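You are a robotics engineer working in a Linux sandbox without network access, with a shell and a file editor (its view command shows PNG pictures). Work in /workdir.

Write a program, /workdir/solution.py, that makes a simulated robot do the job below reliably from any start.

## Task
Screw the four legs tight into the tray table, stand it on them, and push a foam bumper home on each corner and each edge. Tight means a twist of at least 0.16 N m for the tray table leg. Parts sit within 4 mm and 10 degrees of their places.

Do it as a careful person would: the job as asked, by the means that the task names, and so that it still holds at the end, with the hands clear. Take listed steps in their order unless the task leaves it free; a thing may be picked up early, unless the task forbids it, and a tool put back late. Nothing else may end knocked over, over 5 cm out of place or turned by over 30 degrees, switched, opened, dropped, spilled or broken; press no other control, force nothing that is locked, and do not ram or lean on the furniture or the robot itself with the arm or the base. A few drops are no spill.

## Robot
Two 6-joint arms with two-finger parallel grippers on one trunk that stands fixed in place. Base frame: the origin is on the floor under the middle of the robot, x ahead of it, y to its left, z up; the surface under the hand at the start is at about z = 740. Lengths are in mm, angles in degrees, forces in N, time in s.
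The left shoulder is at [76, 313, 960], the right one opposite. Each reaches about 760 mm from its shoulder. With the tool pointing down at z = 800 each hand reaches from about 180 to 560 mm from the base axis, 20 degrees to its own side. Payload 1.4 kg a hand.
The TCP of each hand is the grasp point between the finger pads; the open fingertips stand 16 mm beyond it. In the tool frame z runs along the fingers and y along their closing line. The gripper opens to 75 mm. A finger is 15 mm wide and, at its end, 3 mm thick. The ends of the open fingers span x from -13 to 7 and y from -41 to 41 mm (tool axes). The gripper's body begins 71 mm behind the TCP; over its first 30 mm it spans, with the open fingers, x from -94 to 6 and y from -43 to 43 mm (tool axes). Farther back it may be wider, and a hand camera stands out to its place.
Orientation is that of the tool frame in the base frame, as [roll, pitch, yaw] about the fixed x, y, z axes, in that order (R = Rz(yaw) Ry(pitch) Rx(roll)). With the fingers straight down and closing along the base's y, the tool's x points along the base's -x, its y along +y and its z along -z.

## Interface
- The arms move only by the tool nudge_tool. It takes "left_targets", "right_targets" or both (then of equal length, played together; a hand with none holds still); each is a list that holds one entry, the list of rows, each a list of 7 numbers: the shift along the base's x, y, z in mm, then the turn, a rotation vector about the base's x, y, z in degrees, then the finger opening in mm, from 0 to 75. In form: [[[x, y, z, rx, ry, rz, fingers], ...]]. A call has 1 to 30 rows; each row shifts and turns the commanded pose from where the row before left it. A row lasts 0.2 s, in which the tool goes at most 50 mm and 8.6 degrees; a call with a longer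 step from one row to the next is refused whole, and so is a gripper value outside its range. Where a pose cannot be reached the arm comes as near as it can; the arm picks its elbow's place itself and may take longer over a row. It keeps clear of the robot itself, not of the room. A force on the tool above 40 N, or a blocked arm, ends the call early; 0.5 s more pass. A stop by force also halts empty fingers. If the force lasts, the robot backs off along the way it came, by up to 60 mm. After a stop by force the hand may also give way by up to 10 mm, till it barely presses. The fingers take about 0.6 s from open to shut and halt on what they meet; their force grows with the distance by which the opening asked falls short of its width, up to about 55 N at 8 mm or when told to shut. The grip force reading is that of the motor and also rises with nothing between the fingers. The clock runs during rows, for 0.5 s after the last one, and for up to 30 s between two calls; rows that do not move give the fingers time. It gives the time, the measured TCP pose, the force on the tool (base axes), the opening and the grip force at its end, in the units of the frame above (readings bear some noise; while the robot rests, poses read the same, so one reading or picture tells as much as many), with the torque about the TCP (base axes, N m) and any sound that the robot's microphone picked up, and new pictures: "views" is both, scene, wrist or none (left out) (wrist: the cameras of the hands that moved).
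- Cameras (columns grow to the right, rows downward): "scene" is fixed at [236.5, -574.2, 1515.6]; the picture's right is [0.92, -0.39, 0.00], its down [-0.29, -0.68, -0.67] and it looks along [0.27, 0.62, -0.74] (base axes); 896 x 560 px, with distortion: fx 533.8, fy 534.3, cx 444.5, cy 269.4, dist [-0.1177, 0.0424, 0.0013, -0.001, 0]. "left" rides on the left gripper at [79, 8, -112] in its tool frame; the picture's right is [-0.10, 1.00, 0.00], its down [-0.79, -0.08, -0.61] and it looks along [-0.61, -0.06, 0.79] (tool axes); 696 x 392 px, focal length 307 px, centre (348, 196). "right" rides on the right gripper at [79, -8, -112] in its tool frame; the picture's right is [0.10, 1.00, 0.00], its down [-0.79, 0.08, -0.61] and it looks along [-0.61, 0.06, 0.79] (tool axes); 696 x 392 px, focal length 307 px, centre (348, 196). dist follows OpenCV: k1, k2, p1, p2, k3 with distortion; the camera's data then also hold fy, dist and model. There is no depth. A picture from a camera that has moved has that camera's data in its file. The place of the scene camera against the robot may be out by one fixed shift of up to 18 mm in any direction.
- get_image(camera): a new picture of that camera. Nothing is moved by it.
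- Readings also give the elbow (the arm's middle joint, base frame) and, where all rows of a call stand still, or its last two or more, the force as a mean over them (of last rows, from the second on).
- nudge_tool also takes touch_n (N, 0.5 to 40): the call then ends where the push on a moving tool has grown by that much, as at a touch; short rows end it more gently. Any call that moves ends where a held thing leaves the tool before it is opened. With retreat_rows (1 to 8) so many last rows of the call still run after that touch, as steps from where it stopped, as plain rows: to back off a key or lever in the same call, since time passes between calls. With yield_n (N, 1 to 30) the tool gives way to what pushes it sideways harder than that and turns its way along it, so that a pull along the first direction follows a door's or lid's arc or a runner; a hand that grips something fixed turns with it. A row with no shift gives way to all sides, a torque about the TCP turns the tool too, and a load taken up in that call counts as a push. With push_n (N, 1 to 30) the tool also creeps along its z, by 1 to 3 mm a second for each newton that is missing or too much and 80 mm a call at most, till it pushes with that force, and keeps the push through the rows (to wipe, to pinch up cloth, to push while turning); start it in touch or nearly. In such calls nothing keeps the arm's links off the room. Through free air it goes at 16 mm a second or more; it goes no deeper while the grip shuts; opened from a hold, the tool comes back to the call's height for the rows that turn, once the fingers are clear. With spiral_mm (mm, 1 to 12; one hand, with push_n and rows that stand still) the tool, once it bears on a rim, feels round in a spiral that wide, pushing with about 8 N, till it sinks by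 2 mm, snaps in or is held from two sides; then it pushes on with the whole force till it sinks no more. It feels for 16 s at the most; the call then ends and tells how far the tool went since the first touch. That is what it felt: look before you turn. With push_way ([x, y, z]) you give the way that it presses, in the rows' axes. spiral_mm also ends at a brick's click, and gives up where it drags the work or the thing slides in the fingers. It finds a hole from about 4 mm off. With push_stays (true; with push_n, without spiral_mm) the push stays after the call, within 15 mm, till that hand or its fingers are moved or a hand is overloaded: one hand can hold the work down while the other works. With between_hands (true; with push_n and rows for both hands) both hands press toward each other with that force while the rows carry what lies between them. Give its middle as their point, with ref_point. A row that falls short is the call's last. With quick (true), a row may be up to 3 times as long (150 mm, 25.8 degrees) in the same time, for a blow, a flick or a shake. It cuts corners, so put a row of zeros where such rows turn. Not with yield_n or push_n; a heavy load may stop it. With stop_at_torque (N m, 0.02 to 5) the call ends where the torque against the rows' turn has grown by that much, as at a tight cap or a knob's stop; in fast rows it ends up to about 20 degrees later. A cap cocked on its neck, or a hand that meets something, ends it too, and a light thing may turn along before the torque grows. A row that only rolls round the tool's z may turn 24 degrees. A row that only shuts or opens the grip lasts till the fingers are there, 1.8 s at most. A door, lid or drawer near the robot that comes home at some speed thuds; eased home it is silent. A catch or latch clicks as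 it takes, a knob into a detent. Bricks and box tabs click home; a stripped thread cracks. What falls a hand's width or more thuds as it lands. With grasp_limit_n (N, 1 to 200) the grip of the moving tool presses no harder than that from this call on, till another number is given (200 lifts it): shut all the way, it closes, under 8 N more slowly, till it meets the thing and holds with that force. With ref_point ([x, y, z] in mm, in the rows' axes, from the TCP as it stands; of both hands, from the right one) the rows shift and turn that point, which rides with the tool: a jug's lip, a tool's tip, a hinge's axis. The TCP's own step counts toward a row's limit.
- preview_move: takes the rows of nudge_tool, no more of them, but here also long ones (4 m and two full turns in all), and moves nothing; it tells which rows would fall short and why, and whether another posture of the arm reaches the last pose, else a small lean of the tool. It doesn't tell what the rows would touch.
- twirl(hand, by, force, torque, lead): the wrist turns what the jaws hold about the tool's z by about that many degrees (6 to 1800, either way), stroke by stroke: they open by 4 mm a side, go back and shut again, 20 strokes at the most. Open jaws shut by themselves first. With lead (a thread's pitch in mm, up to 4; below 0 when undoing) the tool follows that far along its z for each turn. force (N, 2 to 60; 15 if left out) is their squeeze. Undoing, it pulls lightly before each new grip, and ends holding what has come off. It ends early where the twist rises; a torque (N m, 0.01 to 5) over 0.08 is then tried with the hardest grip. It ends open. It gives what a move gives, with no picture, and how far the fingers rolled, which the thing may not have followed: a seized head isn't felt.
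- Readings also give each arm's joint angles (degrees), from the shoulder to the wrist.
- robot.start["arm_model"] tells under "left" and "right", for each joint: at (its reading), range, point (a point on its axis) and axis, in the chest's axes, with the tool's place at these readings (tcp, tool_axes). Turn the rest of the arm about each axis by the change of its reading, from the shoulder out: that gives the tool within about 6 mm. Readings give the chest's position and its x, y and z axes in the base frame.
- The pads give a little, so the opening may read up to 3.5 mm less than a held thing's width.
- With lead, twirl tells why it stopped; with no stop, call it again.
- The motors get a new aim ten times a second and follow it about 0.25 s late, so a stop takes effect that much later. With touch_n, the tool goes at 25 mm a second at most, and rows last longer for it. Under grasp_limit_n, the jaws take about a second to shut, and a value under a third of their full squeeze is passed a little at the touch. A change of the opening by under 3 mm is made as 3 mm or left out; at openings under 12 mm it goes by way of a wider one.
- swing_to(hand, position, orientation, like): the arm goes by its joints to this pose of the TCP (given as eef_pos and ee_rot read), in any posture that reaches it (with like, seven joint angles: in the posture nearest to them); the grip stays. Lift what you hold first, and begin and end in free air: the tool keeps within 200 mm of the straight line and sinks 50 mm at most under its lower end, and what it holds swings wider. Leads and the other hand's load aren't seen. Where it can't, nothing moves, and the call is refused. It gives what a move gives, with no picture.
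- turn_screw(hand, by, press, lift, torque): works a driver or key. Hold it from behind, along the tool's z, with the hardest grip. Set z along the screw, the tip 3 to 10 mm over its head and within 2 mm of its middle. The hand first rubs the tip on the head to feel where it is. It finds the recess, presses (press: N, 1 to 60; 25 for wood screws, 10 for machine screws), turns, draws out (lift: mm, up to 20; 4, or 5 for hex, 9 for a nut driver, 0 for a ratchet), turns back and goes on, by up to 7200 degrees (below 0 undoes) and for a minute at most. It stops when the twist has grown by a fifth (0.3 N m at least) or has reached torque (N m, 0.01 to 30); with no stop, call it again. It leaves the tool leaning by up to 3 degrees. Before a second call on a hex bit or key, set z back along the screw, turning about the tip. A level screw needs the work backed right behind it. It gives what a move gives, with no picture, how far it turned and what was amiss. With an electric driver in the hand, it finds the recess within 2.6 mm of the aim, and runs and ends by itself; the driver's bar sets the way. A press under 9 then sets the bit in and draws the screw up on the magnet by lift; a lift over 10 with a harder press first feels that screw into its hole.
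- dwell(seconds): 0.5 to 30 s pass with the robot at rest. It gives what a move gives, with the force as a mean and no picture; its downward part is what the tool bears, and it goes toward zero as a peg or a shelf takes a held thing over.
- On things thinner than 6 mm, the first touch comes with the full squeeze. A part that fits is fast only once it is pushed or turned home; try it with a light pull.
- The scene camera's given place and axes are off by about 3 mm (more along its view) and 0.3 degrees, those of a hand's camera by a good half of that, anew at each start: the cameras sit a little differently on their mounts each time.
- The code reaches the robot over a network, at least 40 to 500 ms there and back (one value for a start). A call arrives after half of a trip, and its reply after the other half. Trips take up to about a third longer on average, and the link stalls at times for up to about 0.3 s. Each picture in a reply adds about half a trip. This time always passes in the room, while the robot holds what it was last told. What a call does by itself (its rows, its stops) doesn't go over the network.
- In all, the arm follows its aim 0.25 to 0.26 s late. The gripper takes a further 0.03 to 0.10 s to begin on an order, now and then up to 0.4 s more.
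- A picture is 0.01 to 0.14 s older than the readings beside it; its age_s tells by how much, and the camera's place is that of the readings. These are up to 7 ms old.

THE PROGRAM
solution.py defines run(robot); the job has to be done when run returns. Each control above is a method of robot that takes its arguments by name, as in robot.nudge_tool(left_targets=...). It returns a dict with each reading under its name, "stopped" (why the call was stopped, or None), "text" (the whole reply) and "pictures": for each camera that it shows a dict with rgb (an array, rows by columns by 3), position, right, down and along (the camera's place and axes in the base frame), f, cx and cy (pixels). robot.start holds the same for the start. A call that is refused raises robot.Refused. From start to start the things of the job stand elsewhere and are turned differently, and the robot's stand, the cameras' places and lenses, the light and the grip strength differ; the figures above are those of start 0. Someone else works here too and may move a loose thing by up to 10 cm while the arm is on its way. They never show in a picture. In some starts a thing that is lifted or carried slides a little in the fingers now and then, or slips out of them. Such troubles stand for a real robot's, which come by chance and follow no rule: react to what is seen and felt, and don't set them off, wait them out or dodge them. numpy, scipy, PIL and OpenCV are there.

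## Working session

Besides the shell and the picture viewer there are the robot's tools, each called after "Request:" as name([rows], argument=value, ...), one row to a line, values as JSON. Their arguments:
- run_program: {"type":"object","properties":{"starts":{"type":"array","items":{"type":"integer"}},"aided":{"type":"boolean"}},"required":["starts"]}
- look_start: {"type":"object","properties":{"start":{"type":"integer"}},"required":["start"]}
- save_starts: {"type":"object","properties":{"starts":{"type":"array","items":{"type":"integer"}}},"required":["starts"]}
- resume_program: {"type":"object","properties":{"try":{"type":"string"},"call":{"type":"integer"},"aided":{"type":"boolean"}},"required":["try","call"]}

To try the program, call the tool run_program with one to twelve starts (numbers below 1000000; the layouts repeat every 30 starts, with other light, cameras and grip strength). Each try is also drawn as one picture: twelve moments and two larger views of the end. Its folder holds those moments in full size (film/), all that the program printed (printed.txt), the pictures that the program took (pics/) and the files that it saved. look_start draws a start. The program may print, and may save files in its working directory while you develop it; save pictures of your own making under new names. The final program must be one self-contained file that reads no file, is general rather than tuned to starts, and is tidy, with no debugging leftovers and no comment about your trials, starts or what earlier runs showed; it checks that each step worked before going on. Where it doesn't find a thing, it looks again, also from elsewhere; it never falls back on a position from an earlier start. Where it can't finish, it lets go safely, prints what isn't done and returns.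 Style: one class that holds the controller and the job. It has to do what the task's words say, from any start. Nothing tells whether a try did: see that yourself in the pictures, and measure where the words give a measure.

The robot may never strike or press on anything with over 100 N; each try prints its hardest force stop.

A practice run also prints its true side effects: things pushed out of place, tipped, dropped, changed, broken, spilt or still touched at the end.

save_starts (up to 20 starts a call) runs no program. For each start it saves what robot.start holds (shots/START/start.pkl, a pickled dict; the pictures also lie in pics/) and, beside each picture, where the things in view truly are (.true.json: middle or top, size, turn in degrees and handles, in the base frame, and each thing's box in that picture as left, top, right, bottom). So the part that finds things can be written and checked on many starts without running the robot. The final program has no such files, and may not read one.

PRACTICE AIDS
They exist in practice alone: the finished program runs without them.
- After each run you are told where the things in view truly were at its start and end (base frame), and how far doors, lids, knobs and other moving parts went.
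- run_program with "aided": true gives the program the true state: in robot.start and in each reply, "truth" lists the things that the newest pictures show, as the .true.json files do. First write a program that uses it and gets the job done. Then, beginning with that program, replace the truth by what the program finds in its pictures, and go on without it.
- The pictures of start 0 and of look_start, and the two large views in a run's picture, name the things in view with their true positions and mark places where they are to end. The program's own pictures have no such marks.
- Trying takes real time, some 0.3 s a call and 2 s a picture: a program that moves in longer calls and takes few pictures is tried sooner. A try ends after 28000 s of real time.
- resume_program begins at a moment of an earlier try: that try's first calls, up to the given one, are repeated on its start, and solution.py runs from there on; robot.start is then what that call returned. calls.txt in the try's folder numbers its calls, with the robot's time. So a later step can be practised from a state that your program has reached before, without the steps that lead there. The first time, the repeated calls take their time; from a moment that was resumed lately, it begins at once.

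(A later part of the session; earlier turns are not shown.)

```bash
cd /workdir; cat src/g_legs.py
```

```text
    # -------------------------------------------------------------------------------------- legs

    def leg_grasps(self, name):
        """Grasps across a leg from all sides but below, in its frame, with their costs."""
        turns = spin(2, self.random.uniform(0, 360, 8000)) @ spin(1, self.random.uniform(0, 360, 8000))
        poses = self.place(name) @ turns
        turns = turns[(poses[:, 2, 2] < -0.3) & (np.abs(poses[:, 2, 1]) < 0.7)].repeat(8, 0)
        along = self.random.uniform(-52, 52, len(turns))
        grasps = shift(0, 0, along) @ turns
        depth = self.off_the_ground(name, grasps, GRASP_OPENING)
        behind = (LEG_HALF + along * np.sign(turns[:, 2, 2])) * np.abs(turns[:, 2, 2]) - depth
        costs = depth / 8 + 4 * (self.place(name) @ turns)[:, 2, 1] ** 2 + (along / 52) ** 4
        keep = (depth < 12) & (behind < 50)
        return (grasps @ shift(0, 0, -depth))[keep], costs[keep]

    def top_grasp(self, hand, name):
        """The best grasp from above on the foot of a standing leg, or None."""
        grasps = shift(0, 0, LEG_HALF - TOP_GRIP) @ pointing_down(np.arange(0, 360, 7.5))
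        costs = self.feasible(hand, (self.place(name) @ grasps)[:, None] @ WITHDRAWING, 0, LEG_OPENING, [name])
        return grasps[np.argmin(costs)] if np.isfinite(costs.min()) else None

    def stand_up(self, name, hand):
        """Stands a leg on its bored end near this hand, or lays it so that this can be done next."""
        grasps, costs = self.leg_grasps(name)
        turns = spin(2, np.arange(0, 360, 15))
        moves = self.moves[name] = self.moves[name] + 1
        spots = self.resting_places(name, shift(0, 0, [LEG_HALF]), 28 if moves < 3 else 18)
        distance = length((spots[:, :3, 3] - BASE[hand])[:, :2])
        spots, distance = (part[(distance > 260) & (distance < 480)] for part in (spots, distance))
        plan = self.plan_move(name, HANDS, grasps, costs + 3 * grasps[:, 2, 2] + 3, GRASP_OPENING,
                              (spots[:, None] @ turns).reshape(-1, 4, 4),
                              np.repeat(np.maximum(distance - 430, 0) / 30, len(turns)))
        if plan is None or plan.cost > 6 + 3 * moves:
            lying = self.resting_places(name, turns @ shift(0, 0, 15) @ spin(1, 90.9), 14)
            outward = (lying[:, :3, 3] - BASE["left"]) * [1, 1, 0]
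            wishes = 3 * (1 + (unit(outward) * lying[:, :3, 2]).sum(1)) + np.abs(length(outward) - 430) / 60
            rolled = (lying[:, None] @ turns).reshape(-1, 4, 4)
            laying = self.plan_move(name, HANDS, grasps, costs, GRASP_OPENING, rolled, wishes.repeat(len(turns)))
            if plan is None or laying and laying.cost + 1 + 3 * moves < plan.cost:
                plan = laying
        if plan is None:
            return False
        self.pick_up(plan.hand, name, plan.grasp, GRASP_OPENING, 30)
        self.set_down(plan.hand, plan.target, GRASP_OPENING)
        return True

    def rake(self, name):
        """Rolls a leg that lies out of reach toward the robot, under the flat of a finger.

        The fingertip must not slide off the leg's near side, which would squirt it away.  So where
        the board's edge may stop the leg, the stroke is no longer than the finger's overhang.
        """
        leg, room, plans = self.place(name), self.clearance(self.spheres_of([name]), [name], floor=False), []
        turn, lean, roll, overhang, along = grid(np.arange(-40, 41, 10), (50, 55, 60), (-90, 90),
                                                 (15, 25, 35, 45, 55, 65), (-20, 0, 20))
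        for hand in HANDS:
            away = unit(np.cross(leg[:3, 2], Z))
            away *= np.sign(away @ (leg[:3, 3] - BASE[hand]))
            tips = leg[:3, 3] + np.outer(along, leg[:3, 2]) + np.outer(overhang, away) + 40 * Z
            poses = shift(*tips.T) @ pointing_down(heading(away) + turn, lean) @ spin(2, roll) @ shift(0, 0, -16)
            for _ in range(6):
                poses = shift(0, 0, -gap_to_kind("leg", inverse(leg) @ poses, 0)) @ poses
            ends = placed_spheres(shift(*-np.outer(overhang, away).T) @ leg, SHAPES["leg"].spheres)
            is_level = self.floor(ends).max(1) <= self.ground(leg[None, :3, 3])
            rolled = np.where(is_level, overhang, overhang / 2 - 4)
            stroke = np.outer(2 * rolled, 0.09 * Z - away)
            ways = np.stack([shift(*share * stroke.T) @ shift(0, 0, up) @ poses for share, up in
                             ((0, 30), (0, 10), (0, 0), (0, 0), (0.5, 0), (1, 0), (1.1, 25))], 1)
            ends = placed_spheres(shift(*-np.outer(rolled, away).T) @ leg, SHAPES["leg"].spheres)
            costs = (turn / 25) ** 2 + np.abs(along) / 20 - rolled / 5
            costs[self.clearance(ends, [name], floor=False) < min(8, room)] = np.inf
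            costs = self.feasible(hand, ways, costs, 0, [name])
            plans.append((costs.min(), hand, ways[np.argmin(costs)], rolled[np.argmin(costs)] * away))
        cost, hand, way, rolled = min(plans, key=lambda plan: plan[0])
        if not np.isfinite(cost):
            return False
        self.arms[hand].opening = 0.0
        self.travel(hand, self.joints_for(hand, way[0]), hold=2)
        self.look(hand)
        self.exert({hand: (way[1:], np.outer([0, 0, 1, 1, 1, 0], -2 * Z))}, 0.25, least=np.array([1, 1, 3, 1, 1, 3]))
        self.things[name].pose = shift(*-rolled) @ leg
        self.loosen(name, (12, 5, 3, 0, 0, 5))
        return True

    def stud(self, index):
        return carry(self.place("tray"), STUDS)[index]

    def over_stud(self, hand, index, height, rolls):
        """Tool poses that point down at a stud from this height, at these rolls about it."""
        stud = self.stud(index)
        return shift(*stud + height * Z) @ pointing_down(heading(stud - BASE[hand]) + rolls)

    def bore(self, name, index):
        """Where the bored end of a leg is, as seen from the foot of a stud."""
        return (self.place(name) @ shift(0, 0, -LEG_HALF))[:3, 3] - self.stud(index)

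    def set_on_stud(self, hand, name, index):
        """Takes a standing leg by its foot and taps it down on a stud till it slips over."""
        def lowered_to(height):
            poses = self.holding(hand, shift(*self.stud(index)) @ shift(0, 0, LEG_HALF + np.asarray(height)))
            turn = heading(self.stud(index) - BASE[hand]) + 70 - heading(-poses[..., :3, 0])
            return shift(*self.stud(index)) @ spin(2, turn) @ shift(*-self.stud(index)) @ poses

        self.pick_up(hand, name, self.top_grasp(hand, name), LEG_OPENING, 29)
        self.travel(hand, self.joints_for(hand, lowered_to(34)), hold=2)
        rings = [(0, 4), (1.4, 6), (2.7, 10)]
        for rings in (rings[:2], rings):
            self.check_hold(hand)
            correction, way = np.zeros(3), lowered_to([36, 36, 27, 18, 8.5])
            for spot in (radius * spin(2, 360 * i / count)[:3, 0] for radius, count in rings for i in range(count)):
                path = self.joints_for(hand, shift(*spot + correction) @ way)
                path[:, 4:], path[:2, 0] = self.arms[hand].aim[4:], path[:2, 0] + [-1.2, -0.6]
                self.drive({hand: path}, 0.22, 1, {hand: 0})
                miss = self.bore(name, index)
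                if miss[2] < 12.5:
                    self.glide(hand, shift(0, 0, 1 - miss[2]) @ self.place(hand), 0.2, 1)
                    if self.bore(name, index)[2] < 10:
                        self.seat(name, index, shift(*STUDS[index] + (LEG_HALF + 5) * Z))
                        self.things[name].turned = 0
                        return
                correction[:2] += 0.8 * np.clip(spot - miss, -6, 6)[:2]
            self.glide(hand, lowered_to(28), 0.3)
        raise RuntimeError(f"the {name} didn't find its stud")

    def seat(self, name, index, pose, spread=(0.3, 0.3, 1.5, 0.3, 0.3, 0.3)):
        """From now on a part has this pose on the tray."""
        self.put(name, self.place("tray") @ pose, np.zeros(6))
        thing = self.things[name]
        thing.pose, thing.parent, thing.seat = pose, "tray", index
        self.loosen(name, spread)

    def twist_felt(self, hand):
        return self.reply[hand + "_ft_torque"][2]

    def screw_in(self, hand, name):
        """Turns a leg down its stud, the last of it in small steps, till it bears well over the twist asked."""
        leg = self.things[name]

        def turning(first, last, height=-1.5):
            return self.over_stud(hand, leg.seat, 2 * LEG_HALF - TOP_GRIP + 2 + height,
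                                  np.linspace(first, last, int(abs(last - first) / 8) + 2)[1:])

        rolls = np.arange(110, -111, -5.0)
        rolls = rolls[slack(self.joints_for(hand, self.over_stud(hand, leg.seat, 110, rolls))) > 2]
        if len(rolls) < 18:
            raise RuntimeError(f"the {name} is out of reach")
        self.park(OTHER[hand])
        roll = wrapped(heading(-self.place(hand)[:3, 0]) - heading(self.stud(leg.seat) - BASE[hand]))
        self.clasp(hand, name, 29, 28)
        twist = 0
        for step in range(90):
            if roll - rolls[-1] < 12:
                self.glide(hand, turning(roll, rolls[0], 1), 2.2, 1, fingers=(LEG_OPENING, 0))
                roll = rolls[0]
                if abs(self.arms[hand].width - 28) > 4:
                    self.things[name].lost = leg.turned < 300
                    raise RuntimeError(f"the {hand} hand lost the {name}")
            turn = min(max(THREAD - 35 - leg.turned, 5 if twist > 0.12 else 11), roll - rolls[-1])
            leg = self.things[name]
            leg.turned, roll = leg.turned + turn, roll - turn
            self.exert({hand: (turning(roll + turn, roll), np.zeros(3))}, 2 if turn > 12 else 0.7)
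            twist = self.twist_felt(hand)
            if twist > 0.33 and turn < 12:
                self.seat(name, leg.seat, shift(*STUDS[leg.seat] + (LEG_HALF + 0.3) * Z))
                self.done.add(name)
                break
            if twist > 0.2 and turn >= 12:
                leg.turned = max(leg.turned, THREAD)
        self.release(hand, LEG_OPENING)
        self.loosen("tray", (3, 3, 0, 0, 0, 1.5))

    def reachable_studs(self, motion=np.eye(4)):
        """For each stud its nearer hand, and how far beyond that hand's reach it lies."""
        studs = carry(motion @ self.place("tray"), STUDS)
        distances = np.array([length((studs - BASE[hand])[..., :2]) for hand in HANDS])
        return distances.argmin(0), np.maximum(distances.min(0) - 462, 0)

    def next_leg_step(self):
        """Does whatever brings the legs nearer to being tight on their studs."""
        nearer, beyond = self.reachable_studs()
        for name in LEGS:
            index = self.things[name].seat
            if index is not None and name not in self.done:
                hand = HANDS[nearer[index]]
                self.reach(hand, name, self.top_grasp(hand, name), LEG_OPENING)
                return self.screw_in(hand, name)
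        taken = [self.things[name].seat for name in LEGS]
        loose = [name for name in LEGS if self.things[name].seat is None and self.is_known(name)]
        studs = sorted((index for index in range(4) if index not in taken and beyond[index] == 0),
                       key=lambda index: (-nearer[index], -self.stud(index)[0]))
        if not studs:
            return self.shift_tray()
        for index in studs:
            hand = HANDS[nearer[index]]
            for name in loose:
                if self.place(name)[2, 2] > 0.97 and self.top_grasp(hand, name) is not None:
                    self.set_on_stud(hand, name, index)
                    return self.screw_in(hand, name)
        slab = placed_spheres(self.place("tray"), SHAPES["tray"].spheres)
        loose.sort(key=lambda name: self.place(name)[0, 3] / 3 + between(self.spheres_of([name]), slab))
        for name in loose:
            self.confirm(name)
            if self.stand_up(name, HANDS[nearer[studs[0]]]):
                return None
        for name in loose:
            if self.rake(name):
                return None
        raise RuntimeError("no loose leg is within reach")

    # ------------------------------------------------------------------------ moving the whole tray

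    def table_parts(self):
        return ["tray"] + self.riders("tray")

    def plan_both_hands(self, parts, ways, costs, motions):
        """The best ways, one for each hand, on which the hands hold two parts of the table and keep apart."""
        options = []
        for hand, name in zip(HANDS, parts):
            others = [part for part in self.table_parts() if part != name]
            totals = self.feasible(hand, ways[hand], costs[hand], LEG_OPENING, [name], 3, carried=(others, motions))
            best = np.argsort(totals)[:min(24, np.isfinite(totals).sum())]
            if not len(best):
                return None
            spheres = self.spheres_at(hand, self.joints_for(hand, ways[hand][best]), LEG_OPENING)
            options.append((best, totals[best], spheres[..., SPARSE, :]))
        (left, left_costs, left_spheres), (right, right_costs, right_spheres) = options
        gaps = between(left_spheres[:, None], right_spheres[None]).min(-1)
        totals = np.where(gaps > ARM_GAP + 6, left_costs[:, None] + right_costs + 80 / np.maximum(gaps, 1), np.inf)
        i, j = np.unravel_index(np.argmin(totals), totals.shape)
        if not np.isfinite(totals[i, j]):
            return None
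        return SimpleNamespace(parts=parts, motions=motions, cost=totals[i, j],
                               ways={"left": ways["left"][left[i]], "right": ways["right"][right[j]]})

    def take_table(self, plan, squeeze):
        """Each hand grips a leg or a stud; the first two poses of its way lead in to the grasp."""
        grasps = {hand: inverse(self.place(name)) @ plan.ways[hand][1] for hand, name in zip(HANDS, plan.parts)}
        for hand, name in zip(HANDS, plan.parts):
            self.reach(hand, name, grasps[hand], LEG_OPENING, inverse(plan.ways[hand][1]) @ plan.ways[hand][0])
            self.clasp(hand, name, 29 if name in LEGS else 8, squeeze)

    def shift_tray(self):
        """Slides the tray by two legs or studs to where the free studs are in reach and it lies across."""
        tray, board = self.place("tray"), self.place("board")
        taken = [self.things[name].seat for name in LEGS]
        skew = wrapped(90 - heading(tray[:3, 0]), 180)
        turns = np.r_[skew * np.array([0, 0.33, 0.67, 1]), skew - 16, skew + 16, skew - 180 * np.sign(skew)]
        x, y, turn = grid(np.arange(max(board[0, 3] - 130, 330), 440, 15), board[1, 3] + np.arange(-120, 121, 15), turns)
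        share = np.linspace(0, 1, 7)
        motions = (shift(np.outer(x - tray[0, 3], share), np.outer(y - tray[1, 3], share), 0) @ shift(*tray[:3, 3])
                   @ spin(2, np.outer(turn, share)) @ shift(*-tray[:3, 3]))
        free = [index for index in range(4) if index not in taken]
        beyond = self.reachable_studs(shift(8, 0, 0) @ motions[:, -1])[1][:, free]
        rim = np.concatenate([block(np.linspace(-153, 153, 14), (-103, 103), [6]),
                              block((-153, 153), np.linspace(-103, 103, 10), [6])])
        rim = placed_spheres(motions[:, 1:] @ tray, np.c_[rim, np.full(len(rim), 12)])
        gaps = self.gap_from([name for name in self.things if name not in self.table_parts()], rim).min(-1)
        costs = ((beyond > 0).sum(1) * 3 + beyond.sum(1) / 20 + np.abs(wrapped(turn - skew, 180)) / 8
                 + np.maximum(12 - gaps, 0) / 4 + length(np.c_[x - tray[0, 3], y - tray[1, 3]]) / 100)
        yaw, lean = grid(np.arange(0, 360, 15), np.arange(-30, 51, 10))
        on_leg, on_stud = pointing_down(yaw, lean), pointing_down(yaw, lean) @ shift(-2, 0, -12)
        on_stud = shift(0, 0, 2.5 - tip_height(on_stud, 0)) @ on_stud
        handles = [(name, shift(*self.stud(self.things[name].seat) + (2 * LEG_HALF - TOP_GRIP) * Z) @ on_leg)
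                   for name in LEGS if name in self.done]
        handles += [("tray", shift(*self.stud(index)) @ on_stud) for index in free]
        pairs = sorted(((left, right) for left in handles for right in handles if left is not right),
                       key=lambda pair: sum(length((grasps[0, :3, 3] - BASE[hand])[:2]) ** 2
                                            for hand, (_, grasps) in zip(HANDS, pair)))[:4]
        order = np.argsort(costs + self.random.uniform(0, 0.5, len(costs)))
        for goal in np.r_[order[:4], order[4:200:10]]:
            steps = np.concatenate([motions[goal, :1], motions[goal], motions[goal, -1:]])
            for pair in pairs:
                ways = {hand: steps @ grasps[:, None] for hand, (_, grasps) in zip(HANDS, pair)}
                for way in ways.values():
                    way[:, [0, -1]] = way[:, [0, -1]] @ WITHDRAWING[1]
                plan = self.plan_both_hands([name for name, _ in pair], ways,
                                            dict.fromkeys(HANDS, np.abs(lean) / 25), steps)
                if plan:
                    return self.drag(plan)
        raise RuntimeError("the tray can't be slid into reach")

    def drag(self, plan):
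        """Slides the tray along with both hands, pulling as hard as its friction asks."""
        self.take_table(plan, 10)
        motions = plan.motions[1:-1]
        tray, starts = self.place("tray"), np.array([self.place(hand)[:3, 3] for hand in HANDS])
        corners = carry(motions @ tray, block((-120, 120), (-85, 85), [0]))
        rubbing = unit(np.diff(corners, axis=0)) * TRAY_FRICTION / 4
        grips = carry(motions[1:], starts)
        span, middle = grips[:, 0] - grips[:, 1], grips.mean(1, keepdims=True)
        couple = np.cross(np.cross(corners[1:] - middle, rubbing).sum(1) * Z, span) / length(span)[:, None] ** 2
        self.exert({hand: (motions[1:] @ self.place(hand), rubbing.sum(1) / 2 + SIDE[hand] * couple)
                    for hand in HANDS}, 0.3, 2)
        self.relax(*HANDS)
        ends = np.array([self.place(hand)[:3, 3] for hand in HANDS])
        turn = spin(2, heading(ends[0] - ends[1]) - heading(starts[0] - starts[1]))
        self.things["tray"].pose = shift(*ends.mean(0)[:2], 0) @ turn @ shift(*-starts.mean(0)[:2], 0) @ tray
        self.loosen("tray", (5, 5, 0, 0, 0, 2.5))
        for hand in HANDS:
            self.release(hand, LEG_OPENING + 10)
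        self.confirm("tray")
```

```bash
cd /workdir; cat src/f_handling.py; cat src/c_clearance.py
```

```text
    def in_sight(self, hand, cameras, points, opening):
        """Which points the hand's camera has in its picture, beside the fingers, from each of these poses."""
        mask = gripper_mask(hand, opening, self.arms[hand].size)
        mask[:12] = mask[:, :20] = mask[:, -20:] = True
        return sample(mask.astype(np.uint8), project(self.arms[hand], cameras, points), smooth=False, border=1) == 0

    def viewpoint(self, hand, points, ignore, away=170, facing=None, unlike=None):
        """Joint angles from which the hand's camera sees these points well, and their cost."""
        arm, middle, count = self.arms[hand], points.mean(0), 5000
        spots = middle + self.random.uniform((-260, -260, 30), (200, 260, 280), (count, 3))
        yaw, lean, side, roll = self.random.uniform((-25, -5, -30, -110), (25, 60, 30, 110), (count, 4)).T
        poses = shift(*spots.T) @ pointing_down(heading(spots - BASE[hand]) + yaw, lean, side) @ spin(2, roll)
        joints, costs = self.rate(hand, poses[:, None])
        joints, costs, cameras = (part[np.isfinite(costs)] for part in (joints[:, 0], costs, poses @ arm.lens))
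        shown = self.in_sight(hand, cameras, points, arm.opening)
        eyes = cameras[:, :3, 3]
        costs = costs / 4 + np.abs(length(eyes - middle) - away) / 60 + np.abs(joints - arm.joints).max(1) / 60
        if facing is not None:
            costs += 8 * np.maximum(0.72 - unit(eyes - middle) @ facing, 0)
        if unlike is not None:
            costs += 8 * np.maximum(unit(eyes - middle) @ unit(unlike - middle) - 0.75, 0)
        best = np.argsort(costs - 12 * shown.mean(1))[:80]
        if not len(best):
            return None, np.inf
        spheres = self.spheres_of([name for name in self.things if name not in ignore])
        sight = points - eyes[best, None]
        offsets = spheres[:, :3] - eyes[best, None]
        along = np.clip(unit(sight) @ np.swapaxes(offsets, 1, 2), 0, length(sight)[..., None] - 8)
        misses = length(offsets[:, None] - along[..., None] * unit(sight)[:, :, None]) - spheres[:, 3] + 3
        costs = costs[best] + 12 * (1 - (shown[best] & (misses.min(2) > 0)).mean(1))
        costs[self.arm_clearance(hand, joints[best], arm.opening, other=False) < 28] = np.inf
        return joints[best[np.argmin(costs)]], costs.min()

    def look_at(self, points, ignore, hands=HANDS, **wishes):
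        """Looks at some points with whichever free hand sees them best."""
        options = {hand: self.viewpoint(hand, points, ignore, **wishes)
                   for hand in hands if not self.arms[hand].held}
        hand = min(options, key=lambda hand: options[hand][1])
        if not np.isfinite(options[hand][1]):
            raise RuntimeError("no place to look from")
        self.travel(hand, options[hand][0], hold=2)
        return self.look(hand)

    def inspect(self, name, **wishes):
        """Looks at a thing; tells whether it is where it was believed to be."""
        points = carry(self.place(name), SHAPES[self.things[name].kind].probes[:14])
        return self.is_seen(name, self.look_at(points, [name] + self.riders(name), **wishes))

    def is_seen(self, name, support):
        return name in support and support[name].share > 0.62 and support[name].worst > 0.45

    def find(self, name):
        """Looks for a thing that isn't where it was: near its last place, then all over the desk."""
        last, views, board = self.place(name)[:3, 3], self.views[-1:], self.place("board")[:3, 3]
        last[2] = np.clip(last[2], BOARD_TOP, TABLE_HEIGHT)
        if name != "tray":
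            self.lose(name)
        self.things[name].lost = True
        for hand in self.holders():
            self.release(hand, self.arms[hand].opening)
        spots = [board + [x, y, 0] for x in (-80, 150) for y in (330, 0, -330)]
        if self.is_standing():
            spots[1] = self.place("tray")[:3, 3]
        for spot in [last, last] + sorted(spots, key=lambda spot: length(spot - last)):
            eye = self.camera(views[-1].hand)[:3, 3] if views else None
            self.look_at(spot + block((-110, 0, 110), (-110, 0, 110), [15]), [name] + self.riders(name),
                         away=300, facing=Z, unlike=eye)
            views.append(self.views[-1])
            if name != "tray" and not self.is_known("tray"):
                raise RuntimeError("the tray is not where it was")
            if len(views) > 1 and self.search(name, views) and self.inspect(name):
                return
        if name != "tray":
            self.lose(name)
        self.things[name].lost = True
        raise RuntimeError(f"the {name} was not found")

    def check_slot(self, name):
        """Looks at an edge bumper from both sides, to tell its slot from its back."""
        across = unit(np.cross(self.place(name)[:3, 0], Z))
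        self.things[name].is_clear = True
        for side in (1, -1):
            self.inspect(name, facing=unit(side * across + 0.4 * Z))
        if self.is_known(name):
            self.things[name].lost = True
            pose = slot_turned_right([self.unexplained(view) for view in self.views[-2:]], self.place(name),
                                     SHAPES[self.things[name].kind].solids[0].half[0])
            L("   slot", name, pose[:3, 1], self.place(name)[:3, 1])
            self.put(name, pose, (2, 2, 0.5, 1, 1, 1))
            self.absorb(self.views[-1])

    def confirm(self, name, **wishes):
        """Makes sure of where a thing is."""
        if self.things[name].lost or not self.inspect(name, **wishes) and not self.inspect(name):
            self.find(name)

    # ---------------------------------------------------------------------------------- handling

    def resting_places(self, name, rests, room):
        """Poses in which a thing could be put down on the board or the tray, with room round it."""
        kind, board = SHAPES[self.things[name].kind], self.place("board")
        spots = carry(board, self.random.uniform((-150, -395, 50), (150, 395, 50), (12000 // (len(rests) + 5), 3)))
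        spots[:, 2] = self.ground(spots)
        poses = (shift(*spots.T)[:, None] @ rests).reshape(-1, 4, 4)
        spheres = placed_spheres(poses, kind.spheres[::2])
        rim = (spheres[:, :, None, :3] + 22 * block((-1, 1), (-1, 1), [0])).reshape(len(poses), -1, 3)
        is_level = np.abs(self.ground(rim * [1, 1, 0] + 999 * Z) - spots[:, 2:].repeat(len(rests), 0)) < 1
        studs = np.c_[carry(self.place("tray"), STUDS), np.full(4, 8)]
        gaps = np.minimum(self.clearance(spheres, [name, "tray"], floor=False), between(spheres, studs))
        return poses[is_level.all(1) & (gaps > room) & (poses[:, 0, 3] > 230)]

    def off_the_ground(self, name, grasps, opening):
        """How far each grasp has to be drawn back for the hand to stay off the ground."""
        poses = self.place(name) @ grasps
        spheres = placed_spheres(poses, hand_spheres(opening))
        ground = np.maximum(self.ground(spheres[..., :3]), self.floor(spheres))
        lowest = (spheres[..., 2] - spheres[..., 3] - ground).min(-1)
        return np.maximum(2.6 - lowest, 0) / np.maximum(-poses[:, 2, 2], 0.05)

    def plan_move(self, name, hands, grasps, costs, opening, targets, target_costs):
        """The best hand, grasp and target for moving a thing, or None."""
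        best, least = None, np.inf
        for hand in hands if len(targets) else ():
            variety = self.random.uniform(0, 8, len(grasps))
            picks = self.feasible(hand, (self.place(name) @ grasps)[:, None] @ WITHDRAWING, costs + variety,
                                  opening, [name], margin=1.5, enough=250) - variety
            fine = np.flatnonzero(np.isfinite(picks))
            if not len(fine):
                continue
            grasp, target = self.random.choice(fine, 30000), self.random.integers(len(targets), size=30000)
            poses = targets[target] @ grasps[grasp]
            poses = np.concatenate([poses[:, None] @ WITHDRAWING, shift(0, 0, 30) @ poses[:, None]], 1)
            totals = self.feasible(hand, poses, picks[grasp] + target_costs[target], opening, [name], 1.5)
            i = np.argmin(totals)
            if totals[i] < least:
                least = totals[i]
                best = SimpleNamespace(hand=hand, grasp=grasps[grasp[i]], target=targets[target[i]], cost=least)
        return best

    def reach(self, hand, name, grasp, opening, back=WITHDRAWING[1]):
        """Brings the open fingers round a thing; the grasp is given in the thing's frame."""
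        self.arms[hand].opening = opening
        before = self.place(name) @ grasp
        self.travel(hand, self.joints_for(hand, before @ back), hold=2)
        support = self.look(hand)
        if name in support and support[name].share < 0.45 and self.things[name].seat is None:
            self.things[name].lost = True
        if not self.is_known(name) or not self.is_known("tray"):
            raise RuntimeError(f"the {name} or the tray is not where it was")
        pose = self.place(name) @ grasp
        miss = difference(pose, before)
        if length(miss[:3]) > 9 or length(miss[3:]) > 10:
            raise RuntimeError(f"the {name} has moved")
        self.glide(hand, straight(pose @ back, pose, 4), 0.5)

    def clasp(self, hand, name, width, squeeze=200):
        """Shuts the fingers on a thing that is this wide."""
        give = 18 if name in BUMPERS else 5
        if not -give < self.grip(hand, 0, grasp_limit_n=squeeze) - width < 3:
            self.release(hand, width + 20)
            self.loosen(name, (6, 6, 1, 2, 2, 6))
            raise RuntimeError(f"the {hand} hand missed the {name}")
        self.arms[hand].held = name

    def pick_up(self, hand, name, grasp, opening, width, squeeze=200):
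        """Grips a thing and lifts it."""
        self.reach(hand, name, grasp, opening)
        self.clasp(hand, name, width, squeeze)
        self.things[name].origin = self.place(name)
        self.attach(name, hand)
        self.loosen(name, (0.7, 3, 0.7, 4, 1, 4), self.place(hand))
        self.constrain(name, hand, self.place(hand), difference(np.eye(4), self.things[name].pose @ grasp),
                       [np.inf, 0.3, np.inf, 0.3, np.inf, 0.3])
        self.glide(hand, shift(0, 0, 35) @ self.place(hand), 0.5)

    def holding(self, hand, pose):
        """The pose of the tool that gives the thing in it this pose."""
        return pose @ inverse(self.things[self.arms[hand].held].pose)

    def check_hold(self, hand):
        """Looks at what the hand holds, which may have slid in the fingers."""
        name = self.arms[hand].held
        self.loosen(name, (0.5, 0.1, 0.5, 0.1, 0.7, 0.1), self.place(hand))
        self.look(hand)
        if self.arms[hand].width < 3:
            raise RuntimeError(f"the {name} slipped out of the fingers")
        if not self.is_known("tray"):
            raise RuntimeError("the tray is not where it was")

    def set_down(self, hand, target, opening):
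        """Puts down what the hand holds."""
        name = self.arms[hand].held
        self.travel(hand, self.joints_for(hand, self.holding(hand, shift(0, 0, 25) @ target)), hold=2)
        if name in LEGS:
            self.check_hold(hand)
        self.glide(hand, self.holding(hand, shift(0, 0, np.array([12, 5, 0, -2.5])) @ target), 0.3)
        self.attach(name, None)
        self.loosen(name, (1.5, 1.5, 2, 3, 3, 3))
        self.release(hand, opening)
        if abs(target[2, 2]) > 0.99:
            self.stands_upright(name)
        else:
            self.touches_ground(name)

    def back_off(self, hand):
        """Draws the hand away along whichever way leaves it the most room."""
        pose = self.place(hand)
        ways = unit(np.vstack([-pose[:3, 2], block((0, -1, 1), (0, -1, 1), [1]), -X]))
        poses = np.swapaxes(shift(*np.multiply.outer(ways, [10, 25, 45]).transpose(1, 2, 0)), 0, 1) @ pose
        joints = self.joints_for(hand, poses)
        gaps = self.way_clearance(hand, joints.reshape(-1, 6)).reshape(len(ways), -1)
        merits = np.minimum(gaps, 15).sum(1) + 2 * np.minimum(slack(joints), 0).sum(1) - 3 * ways @ pose[:3, 2]
        self.glide(hand, poses[np.argmax(merits)], 0.4, 0)

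    def draw_back(self, hand, goal, hold=0, **options):
        """Takes the fingers off a thing; a stop as it leaves them doesn't end that."""
        if self.glide(hand, goal, 0.7, hold, may_stop=True, **options):
            self.glide(hand, goal, 0.7, hold)

    def release(self, hand, opening):
        self.arms[hand].held = None
        self.draw_back(hand, self.place(hand) @ WITHDRAWING[1], fingers=(opening, None))
# ------------------------------------------------------------------------------------ clearance

# Spheres as (x, z, radius) in a finger's plane, and as (x, y, z, radius) in the frames of the links.
FINGER_SPHERES = np.array([
    [-2, 14, 1.6], [6, 14, 1.6], [-8, 5, 2], [6, 5, 2], [-13, -3, 2.3], [5.5, -3, 2.3],
    [-19, -12, 2.8], [-7, -12, 2.8], [5, -12, 2.8], [-29, -28, 6], [-13, -28, 6], [2, -28, 6],
    [-42, -50, 11], [-22, -50, 11], [-3, -50, 11], [-64, -64, 11], [-84, -68, 11]])
BODY_SPHERES = np.array([[x, y, -86, 17] for x in (-79, -44, -9) for y in (-28, 0, 28)]
                        + [[-44, 0, -122, 34], [15, 0, -125, 16], [48, 0, -125, 16], [88, 0, -125, 30]])
LINK_SPHERES = {1: np.array([[0, 0, z, 48] for z in (135, 200, 264)]),
                2: np.array([[-60, 0, z, 40] for z in (20, 75, 130, 185, 240)]),
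                3: np.array([[0, 0, 37, 38], [-35, 0, 70, 34], [0, 0, 74, 38], [-70, 0, 88, 38]])}
SHOULDER_SPHERES = np.array([[0, 0, 0, 62], [0, 0, 70, 44], [0, 0, 135, 44], [0, 0, 200, 44]])
ARM_GAP, SPARSE = 38.0, np.r_[0, 7, 12, 15, 17, 24, 29, 32, 34, 36, 40, 42:59]


def hand_spheres(opening):
    """The spheres, as rows of place and radius, that cover a hand; the fingers' come first."""
    x, z, radius = FINGER_SPHERES.T
    return np.concatenate([np.c_[x, side * (opening / 2 + radius), z, radius] for side in (-1, 1)]
                          + [BODY_SPHERES])


def arm_spheres(frames, opening):
    groups = {6: hand_spheres(opening), **LINK_SPHERES}
    return np.concatenate([placed_spheres(frames[..., link, :, :], spheres)
                           for link, spheres in groups.items()], -2)


def placed_spheres(pose, spheres):
    centres = carry(pose, spheres[..., :3])
    return np.concatenate([centres, np.broadcast_to(spheres[..., 3:], centres.shape[:-1] + (1,))], -1)


ROBOT_SOLIDS = [solid((-100, 174), (-440, 440), (780, 860)), solid((-95, -5), (-45, 45), (860, 2000), True)] + [
    solid((10, 110), (y - 50, y + 50), (860, 985), True) for y in (-300, 300)]


def gap_to(part, pose, spheres):
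    """The distance of each sphere from a solid of a thing that has this pose."""
    local = np.abs(carry(inverse(pose @ part.frame), spheres[..., :3]))
    excess = local - part.half
    if part.is_round:
        excess = np.stack([length(local[..., :2]) - part.half[0], excess[..., 2]], -1)
    return length(np.maximum(excess, 0)) + np.minimum(excess.max(-1), 0) - spheres[..., 3]


def between(first, second):
    """The least distance between two sets of spheres."""
    offsets = first[..., :, None, :] - second[..., None, :, :] * [1, 1, 1, -1]
    return (length(offsets[..., :3]) - offsets[..., 3]).min((-1, -2))


def gap_to_self(hand, joints):
    """How far a hand at these readings stays from its own shoulder and from the robot's stand."""
    frames = chain(hand, joints)
    spheres = placed_spheres(frames[..., 6, :, :], np.vstack([BODY_SPHERES, [0, 0, 6, 8]]))
    return np.min([between(spheres, placed_spheres(frames[..., 1, :, :], SHOULDER_SPHERES))]
                  + [gap_to(part, np.eye(4), spheres).min(-1) for part in ROBOT_SOLIDS], 0)


def subdivided(path, step):
    """A path of joint angles with no joint moving by more than step from point to point."""
    counts = np.ceil(np.abs(np.diff(path, axis=0)).max(1) / step + 1e-6).astype(int)
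    return np.concatenate([path[:1]] + [np.linspace(a, b, count + 1)[1:]
                                        for a, b, count in zip(path, path[1:], counts)])


def straight(start, end, count):
    """Poses on the straight way from start, which is left out, to end."""
    twist = difference(end, start)
    return np.array([moved(start, twist * (i + 1) / count) for i in range(count)])


FINGER_TAPER = 28.0
PUSH_OPENING = {"corner bumper": 28.0, "long bumper": 0.0, "short bumper": 0.0}


def tip_height(poses, opening):
    """The height at which the fingers end."""
    spheres = placed_spheres(poses, hand_spheres(opening)[:2 * len(FINGER_SPHERES)])
    return (spheres[..., 2] - spheres[..., 3]).min(-1)


def gap_to_kind(kind, poses, opening):
    """The distance of a hand at these poses from a thing of this kind that lies at the origin."""
    spheres = placed_spheres(poses, hand_spheres(opening))
    return np.min([gap_to(part, np.eye(4), spheres) for part in SHAPES[kind].solids], (0, 2))


def bumper_grasps(kind):
    """Grasps across an upright bumper with their costs, and for each the way that brings it onto the rim.

    Tilted, the part of the slot that is farthest from the fingers slides down the rim till its upper
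    lip lands on the top, and is then pressed on and lifted, which frees it if it binds.  The held part
    stays out, so that there is room for the inner finger.  An edge bumper's end goes on just short of the corner bumper and then slides
    up to it.  The ways and their forces are in the frame of the bumper's place.
    """
    is_corner, half = kind == "corner bumper", SHAPES[kind].solids[0].half[0]
    spots = [37] if is_corner else (-45, -25, -5) if half > 100 else (-45, -33)
    along, lean, roll = grid(spots, np.arange(-60, 61, 7.5), (0, 180))
    grasps = shift(along, 4, 0) @ pointing_down(0, lean) @ spin(2, roll)
    grasps = grasps @ shift(0, 0, (tip_height(grasps, FOAM_OPENING) + 10) / np.cos(lean * RAD))
    # Each step: along, out, up, tilt, share of the yaw; then the forces along, inward and down.
    if is_corner:
        mirror, lip, yaw = np.eye(4)[[1, 0, 2, 3]], shift(40, FOAM_LIP, TRAY_HALF[2]), 0 * along
        grasps = mirror @ grasps @ np.diag([1, -1, 1, 1])
        steps = [(-29, 34, 40, 9, 0, 0, 0, 0), (-27, 24, 6, 9, 0, 0, 0, 0), (-29, 17, 7, 9, 0, 0, 1.5, 0),
                 (-29, 16, -1, 9, 0, 0, 2, 3.5), (-29, 11, 0, 3, 0, 0, 4, 3), (-29, 2, 0, 0, 0, 0, 5, 1),
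                 (-29, 2, 0, -2, 0, 0, 5, -3), (-29, 2, 0, 0, 0, 0, 4, 0)]
    else:
        mirror, lip = np.diag([-1, 1, 1, 1]), shift(half, FOAM_LIP, TRAY_HALF[2])
        yaw = np.arcsin(26 / (half - along - 14)) / RAD
        steps = [(0, 36, 40, 11, 0, 0, 0, 0), (0, 33, 5, 11, 0, 0, 0, 0), (-3, 25, 8, 11, 1, 0, 0, 0),
                 (-2, 16, 8, 11, 1, 0, 1.8, 0), (-1, 15, -1, 11, 1, 0, 2.2, 3.3), (-1, 11, -1, 3, 1, 0, 3, 2.5),
                 (0, 2, 0, 0, 1, 0, 3.5, 0.5), (0, 2, 0, -4, 1, 0, 4, -3.3), (4, 2, 0, 0, 1, 6, 2.5, -0.5)]
    steps = np.array(steps, float)
    aside, out, up, tilt, askew = steps.T[:5]
    turns = np.outer(yaw, askew)
    ways = (shift(aside - FOAM_WIDTH * np.sin(turns * RAD), -out, up) @ lip @ spin(2, turns) @ spin(0, -tilt)
            @ inverse(lip))
    forces = steps[:, 5:] * [1, 1, -1]
    entries = [SimpleNamespace(poses=flip @ ways[i] @ flip, forces=forces @ flip[:3, :3], lip=(flip @ lip)[:3, 3],
                               grasp=flip @ grasps[i] @ np.diag([1, np.linalg.det(flip), 1, 1]),
                               cost=(lean[i] / 50) ** 2 + (not is_corner) * (half - along[i]) / 100)
               for flip in (np.eye(4), mirror) for i in np.flatnonzero(gap_to_kind(kind, grasps, 38) > 0)]
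    return SimpleNamespace(**{key: np.array([vars(entry)[key] for entry in entries]) for key in vars(entries[0])})


def bumper_touches(kind):
    """Poses in which the fingers' edges touch an upright bumper's back, how they overhang it, and their costs."""
    opening = PUSH_OPENING[kind]
    turn, lean, side, roll = grid([0] if opening else (-25, 0, 25), np.arange(-37.5, 46, 7.5),
                                  np.arange(-24, 25, 8), (0, 180))
    overhang = np.where(roll, 0, FINGER_TAPER) - lean
    poses = pointing_down(heading(INWARD[kind]) + turn, lean, side) @ spin(2, roll)
    tips = np.interp(overhang, (-35, -15), (-5, -10 if opening else -22)) - opening / 2 * np.abs(poses[:, 2, 1])
    poses = shift(0, 0, tips - tip_height(poses, opening)) @ shift(*-70 * INWARD[kind]) @ poses
    for _ in range(12):
        poses = shift(*np.outer(INWARD[kind], gap_to_kind(kind, poses, opening))) @ poses
    costs = (np.maximum(overhang, -10 - overhang).clip(0) / 20) ** 2 + (side / (16 if opening else 30)) ** 2 + (turn / 35) ** 2
    keep = (overhang < 40) & (length(poses[:, :2, 3]) < 32)
    return poses[keep], overhang[keep], costs[keep]


def push_lines(kind, lying, endwise=False):
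    """How to push a bumper that lies like this from its place: on which face, which ways, and to where.

    An edge bumper that lies askew is pushed where its lips are on the rim.  If its free end has then
    not cleared the corner bumper, it is pushed endwise, and gently.  The best comes first.
    """
    def line(face, sliding, inward=INWARD[kind], goal=np.eye(4), most=np.inf):
        return SimpleNamespace(face=face, sliding=unit(sliding), inward=inward, goal=goal, most=most)

    half, tip, skew = SHAPES[kind].solids[0].half[0], np.sign(lying[1, 0]), abs(lying[1, 0])
    if kind == "corner bumper" or skew < 0.04:
        return [line(np.eye(4), INWARD[kind] - np.minimum(lying[:3, 3], 0) * (INWARD[kind] > 0))]
    meeting = tip * np.clip((-14 - lying[1, 3]) / skew, 0, half - 30)
    lines = [line(shift(share * meeting, 0, 0), Y + 0.5 * tip * X) for share in (1, 0.7, 0.4)]
    if endwise and -42 < lying[1, 3] - half * skew < -22:
        lines.insert(0, line(shift(tip * (FOAM_BACK - half), -4, 0) @ spin(2, -90 * tip), tip * lying[:3, 0],
                             tip * X, shift(4 * tip - lying[0, 3], 0, 0) @ lying, 9))
    return lines


def bumper_stops(kind):
    """Poses, from its place, in which a bumper comes to a stop on the rim."""
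    if kind == "corner bumper":
        angle = np.array([-20, -10, 0, 10, 20])
        out = 49 * np.sin(angle * RAD)
        ramp = out * np.tan(angle * RAD)
        return shift(np.where(angle < 0, out, ramp), np.where(angle < 0, ramp, -out), 0) @ spin(2, angle)
    first, last = -np.transpose([(0, 0), (0, 9), (9, 0), (0, 20), (20, 0), (9, 9), (0, 32), (32, 0)])
    return shift(0, (first + last) / 2, 0) @ spin(2, (last - first) / (2 * SHAPES[kind].solids[0].half[0] * RAD))


ENTRIES = {kind: bumper_grasps(kind) for kind in SEATS}
TOUCHES = {kind: bumper_touches(kind) for kind in SEATS}
PUSHES, STEADYING, HOLD_DOWN, COUNTER = (18.0, 23.0, 27.0, 31.0), 11.0, 26.0, 0.5
PATIENCE = 22
WITHDRAWING = shift(0, 0, np.array([0, -45]))
MIRROR = {"left": np.ones(6), "right": np.array([-1, 1, 1, 1, -1, -1.0])}
PARKED = np.array([35, -15, 100, 80, 0, 0.0])
SURVEY = np.array([[-30, 0, 90, 80, 0, 0], [-25, 27, 62, 80, -40, 100], [30, 15, 90, 80, 20, 60],
                   [15, 15, 90, 80, 40, -60], [-15, 30, 75, 80, -40, -100.0]])
```

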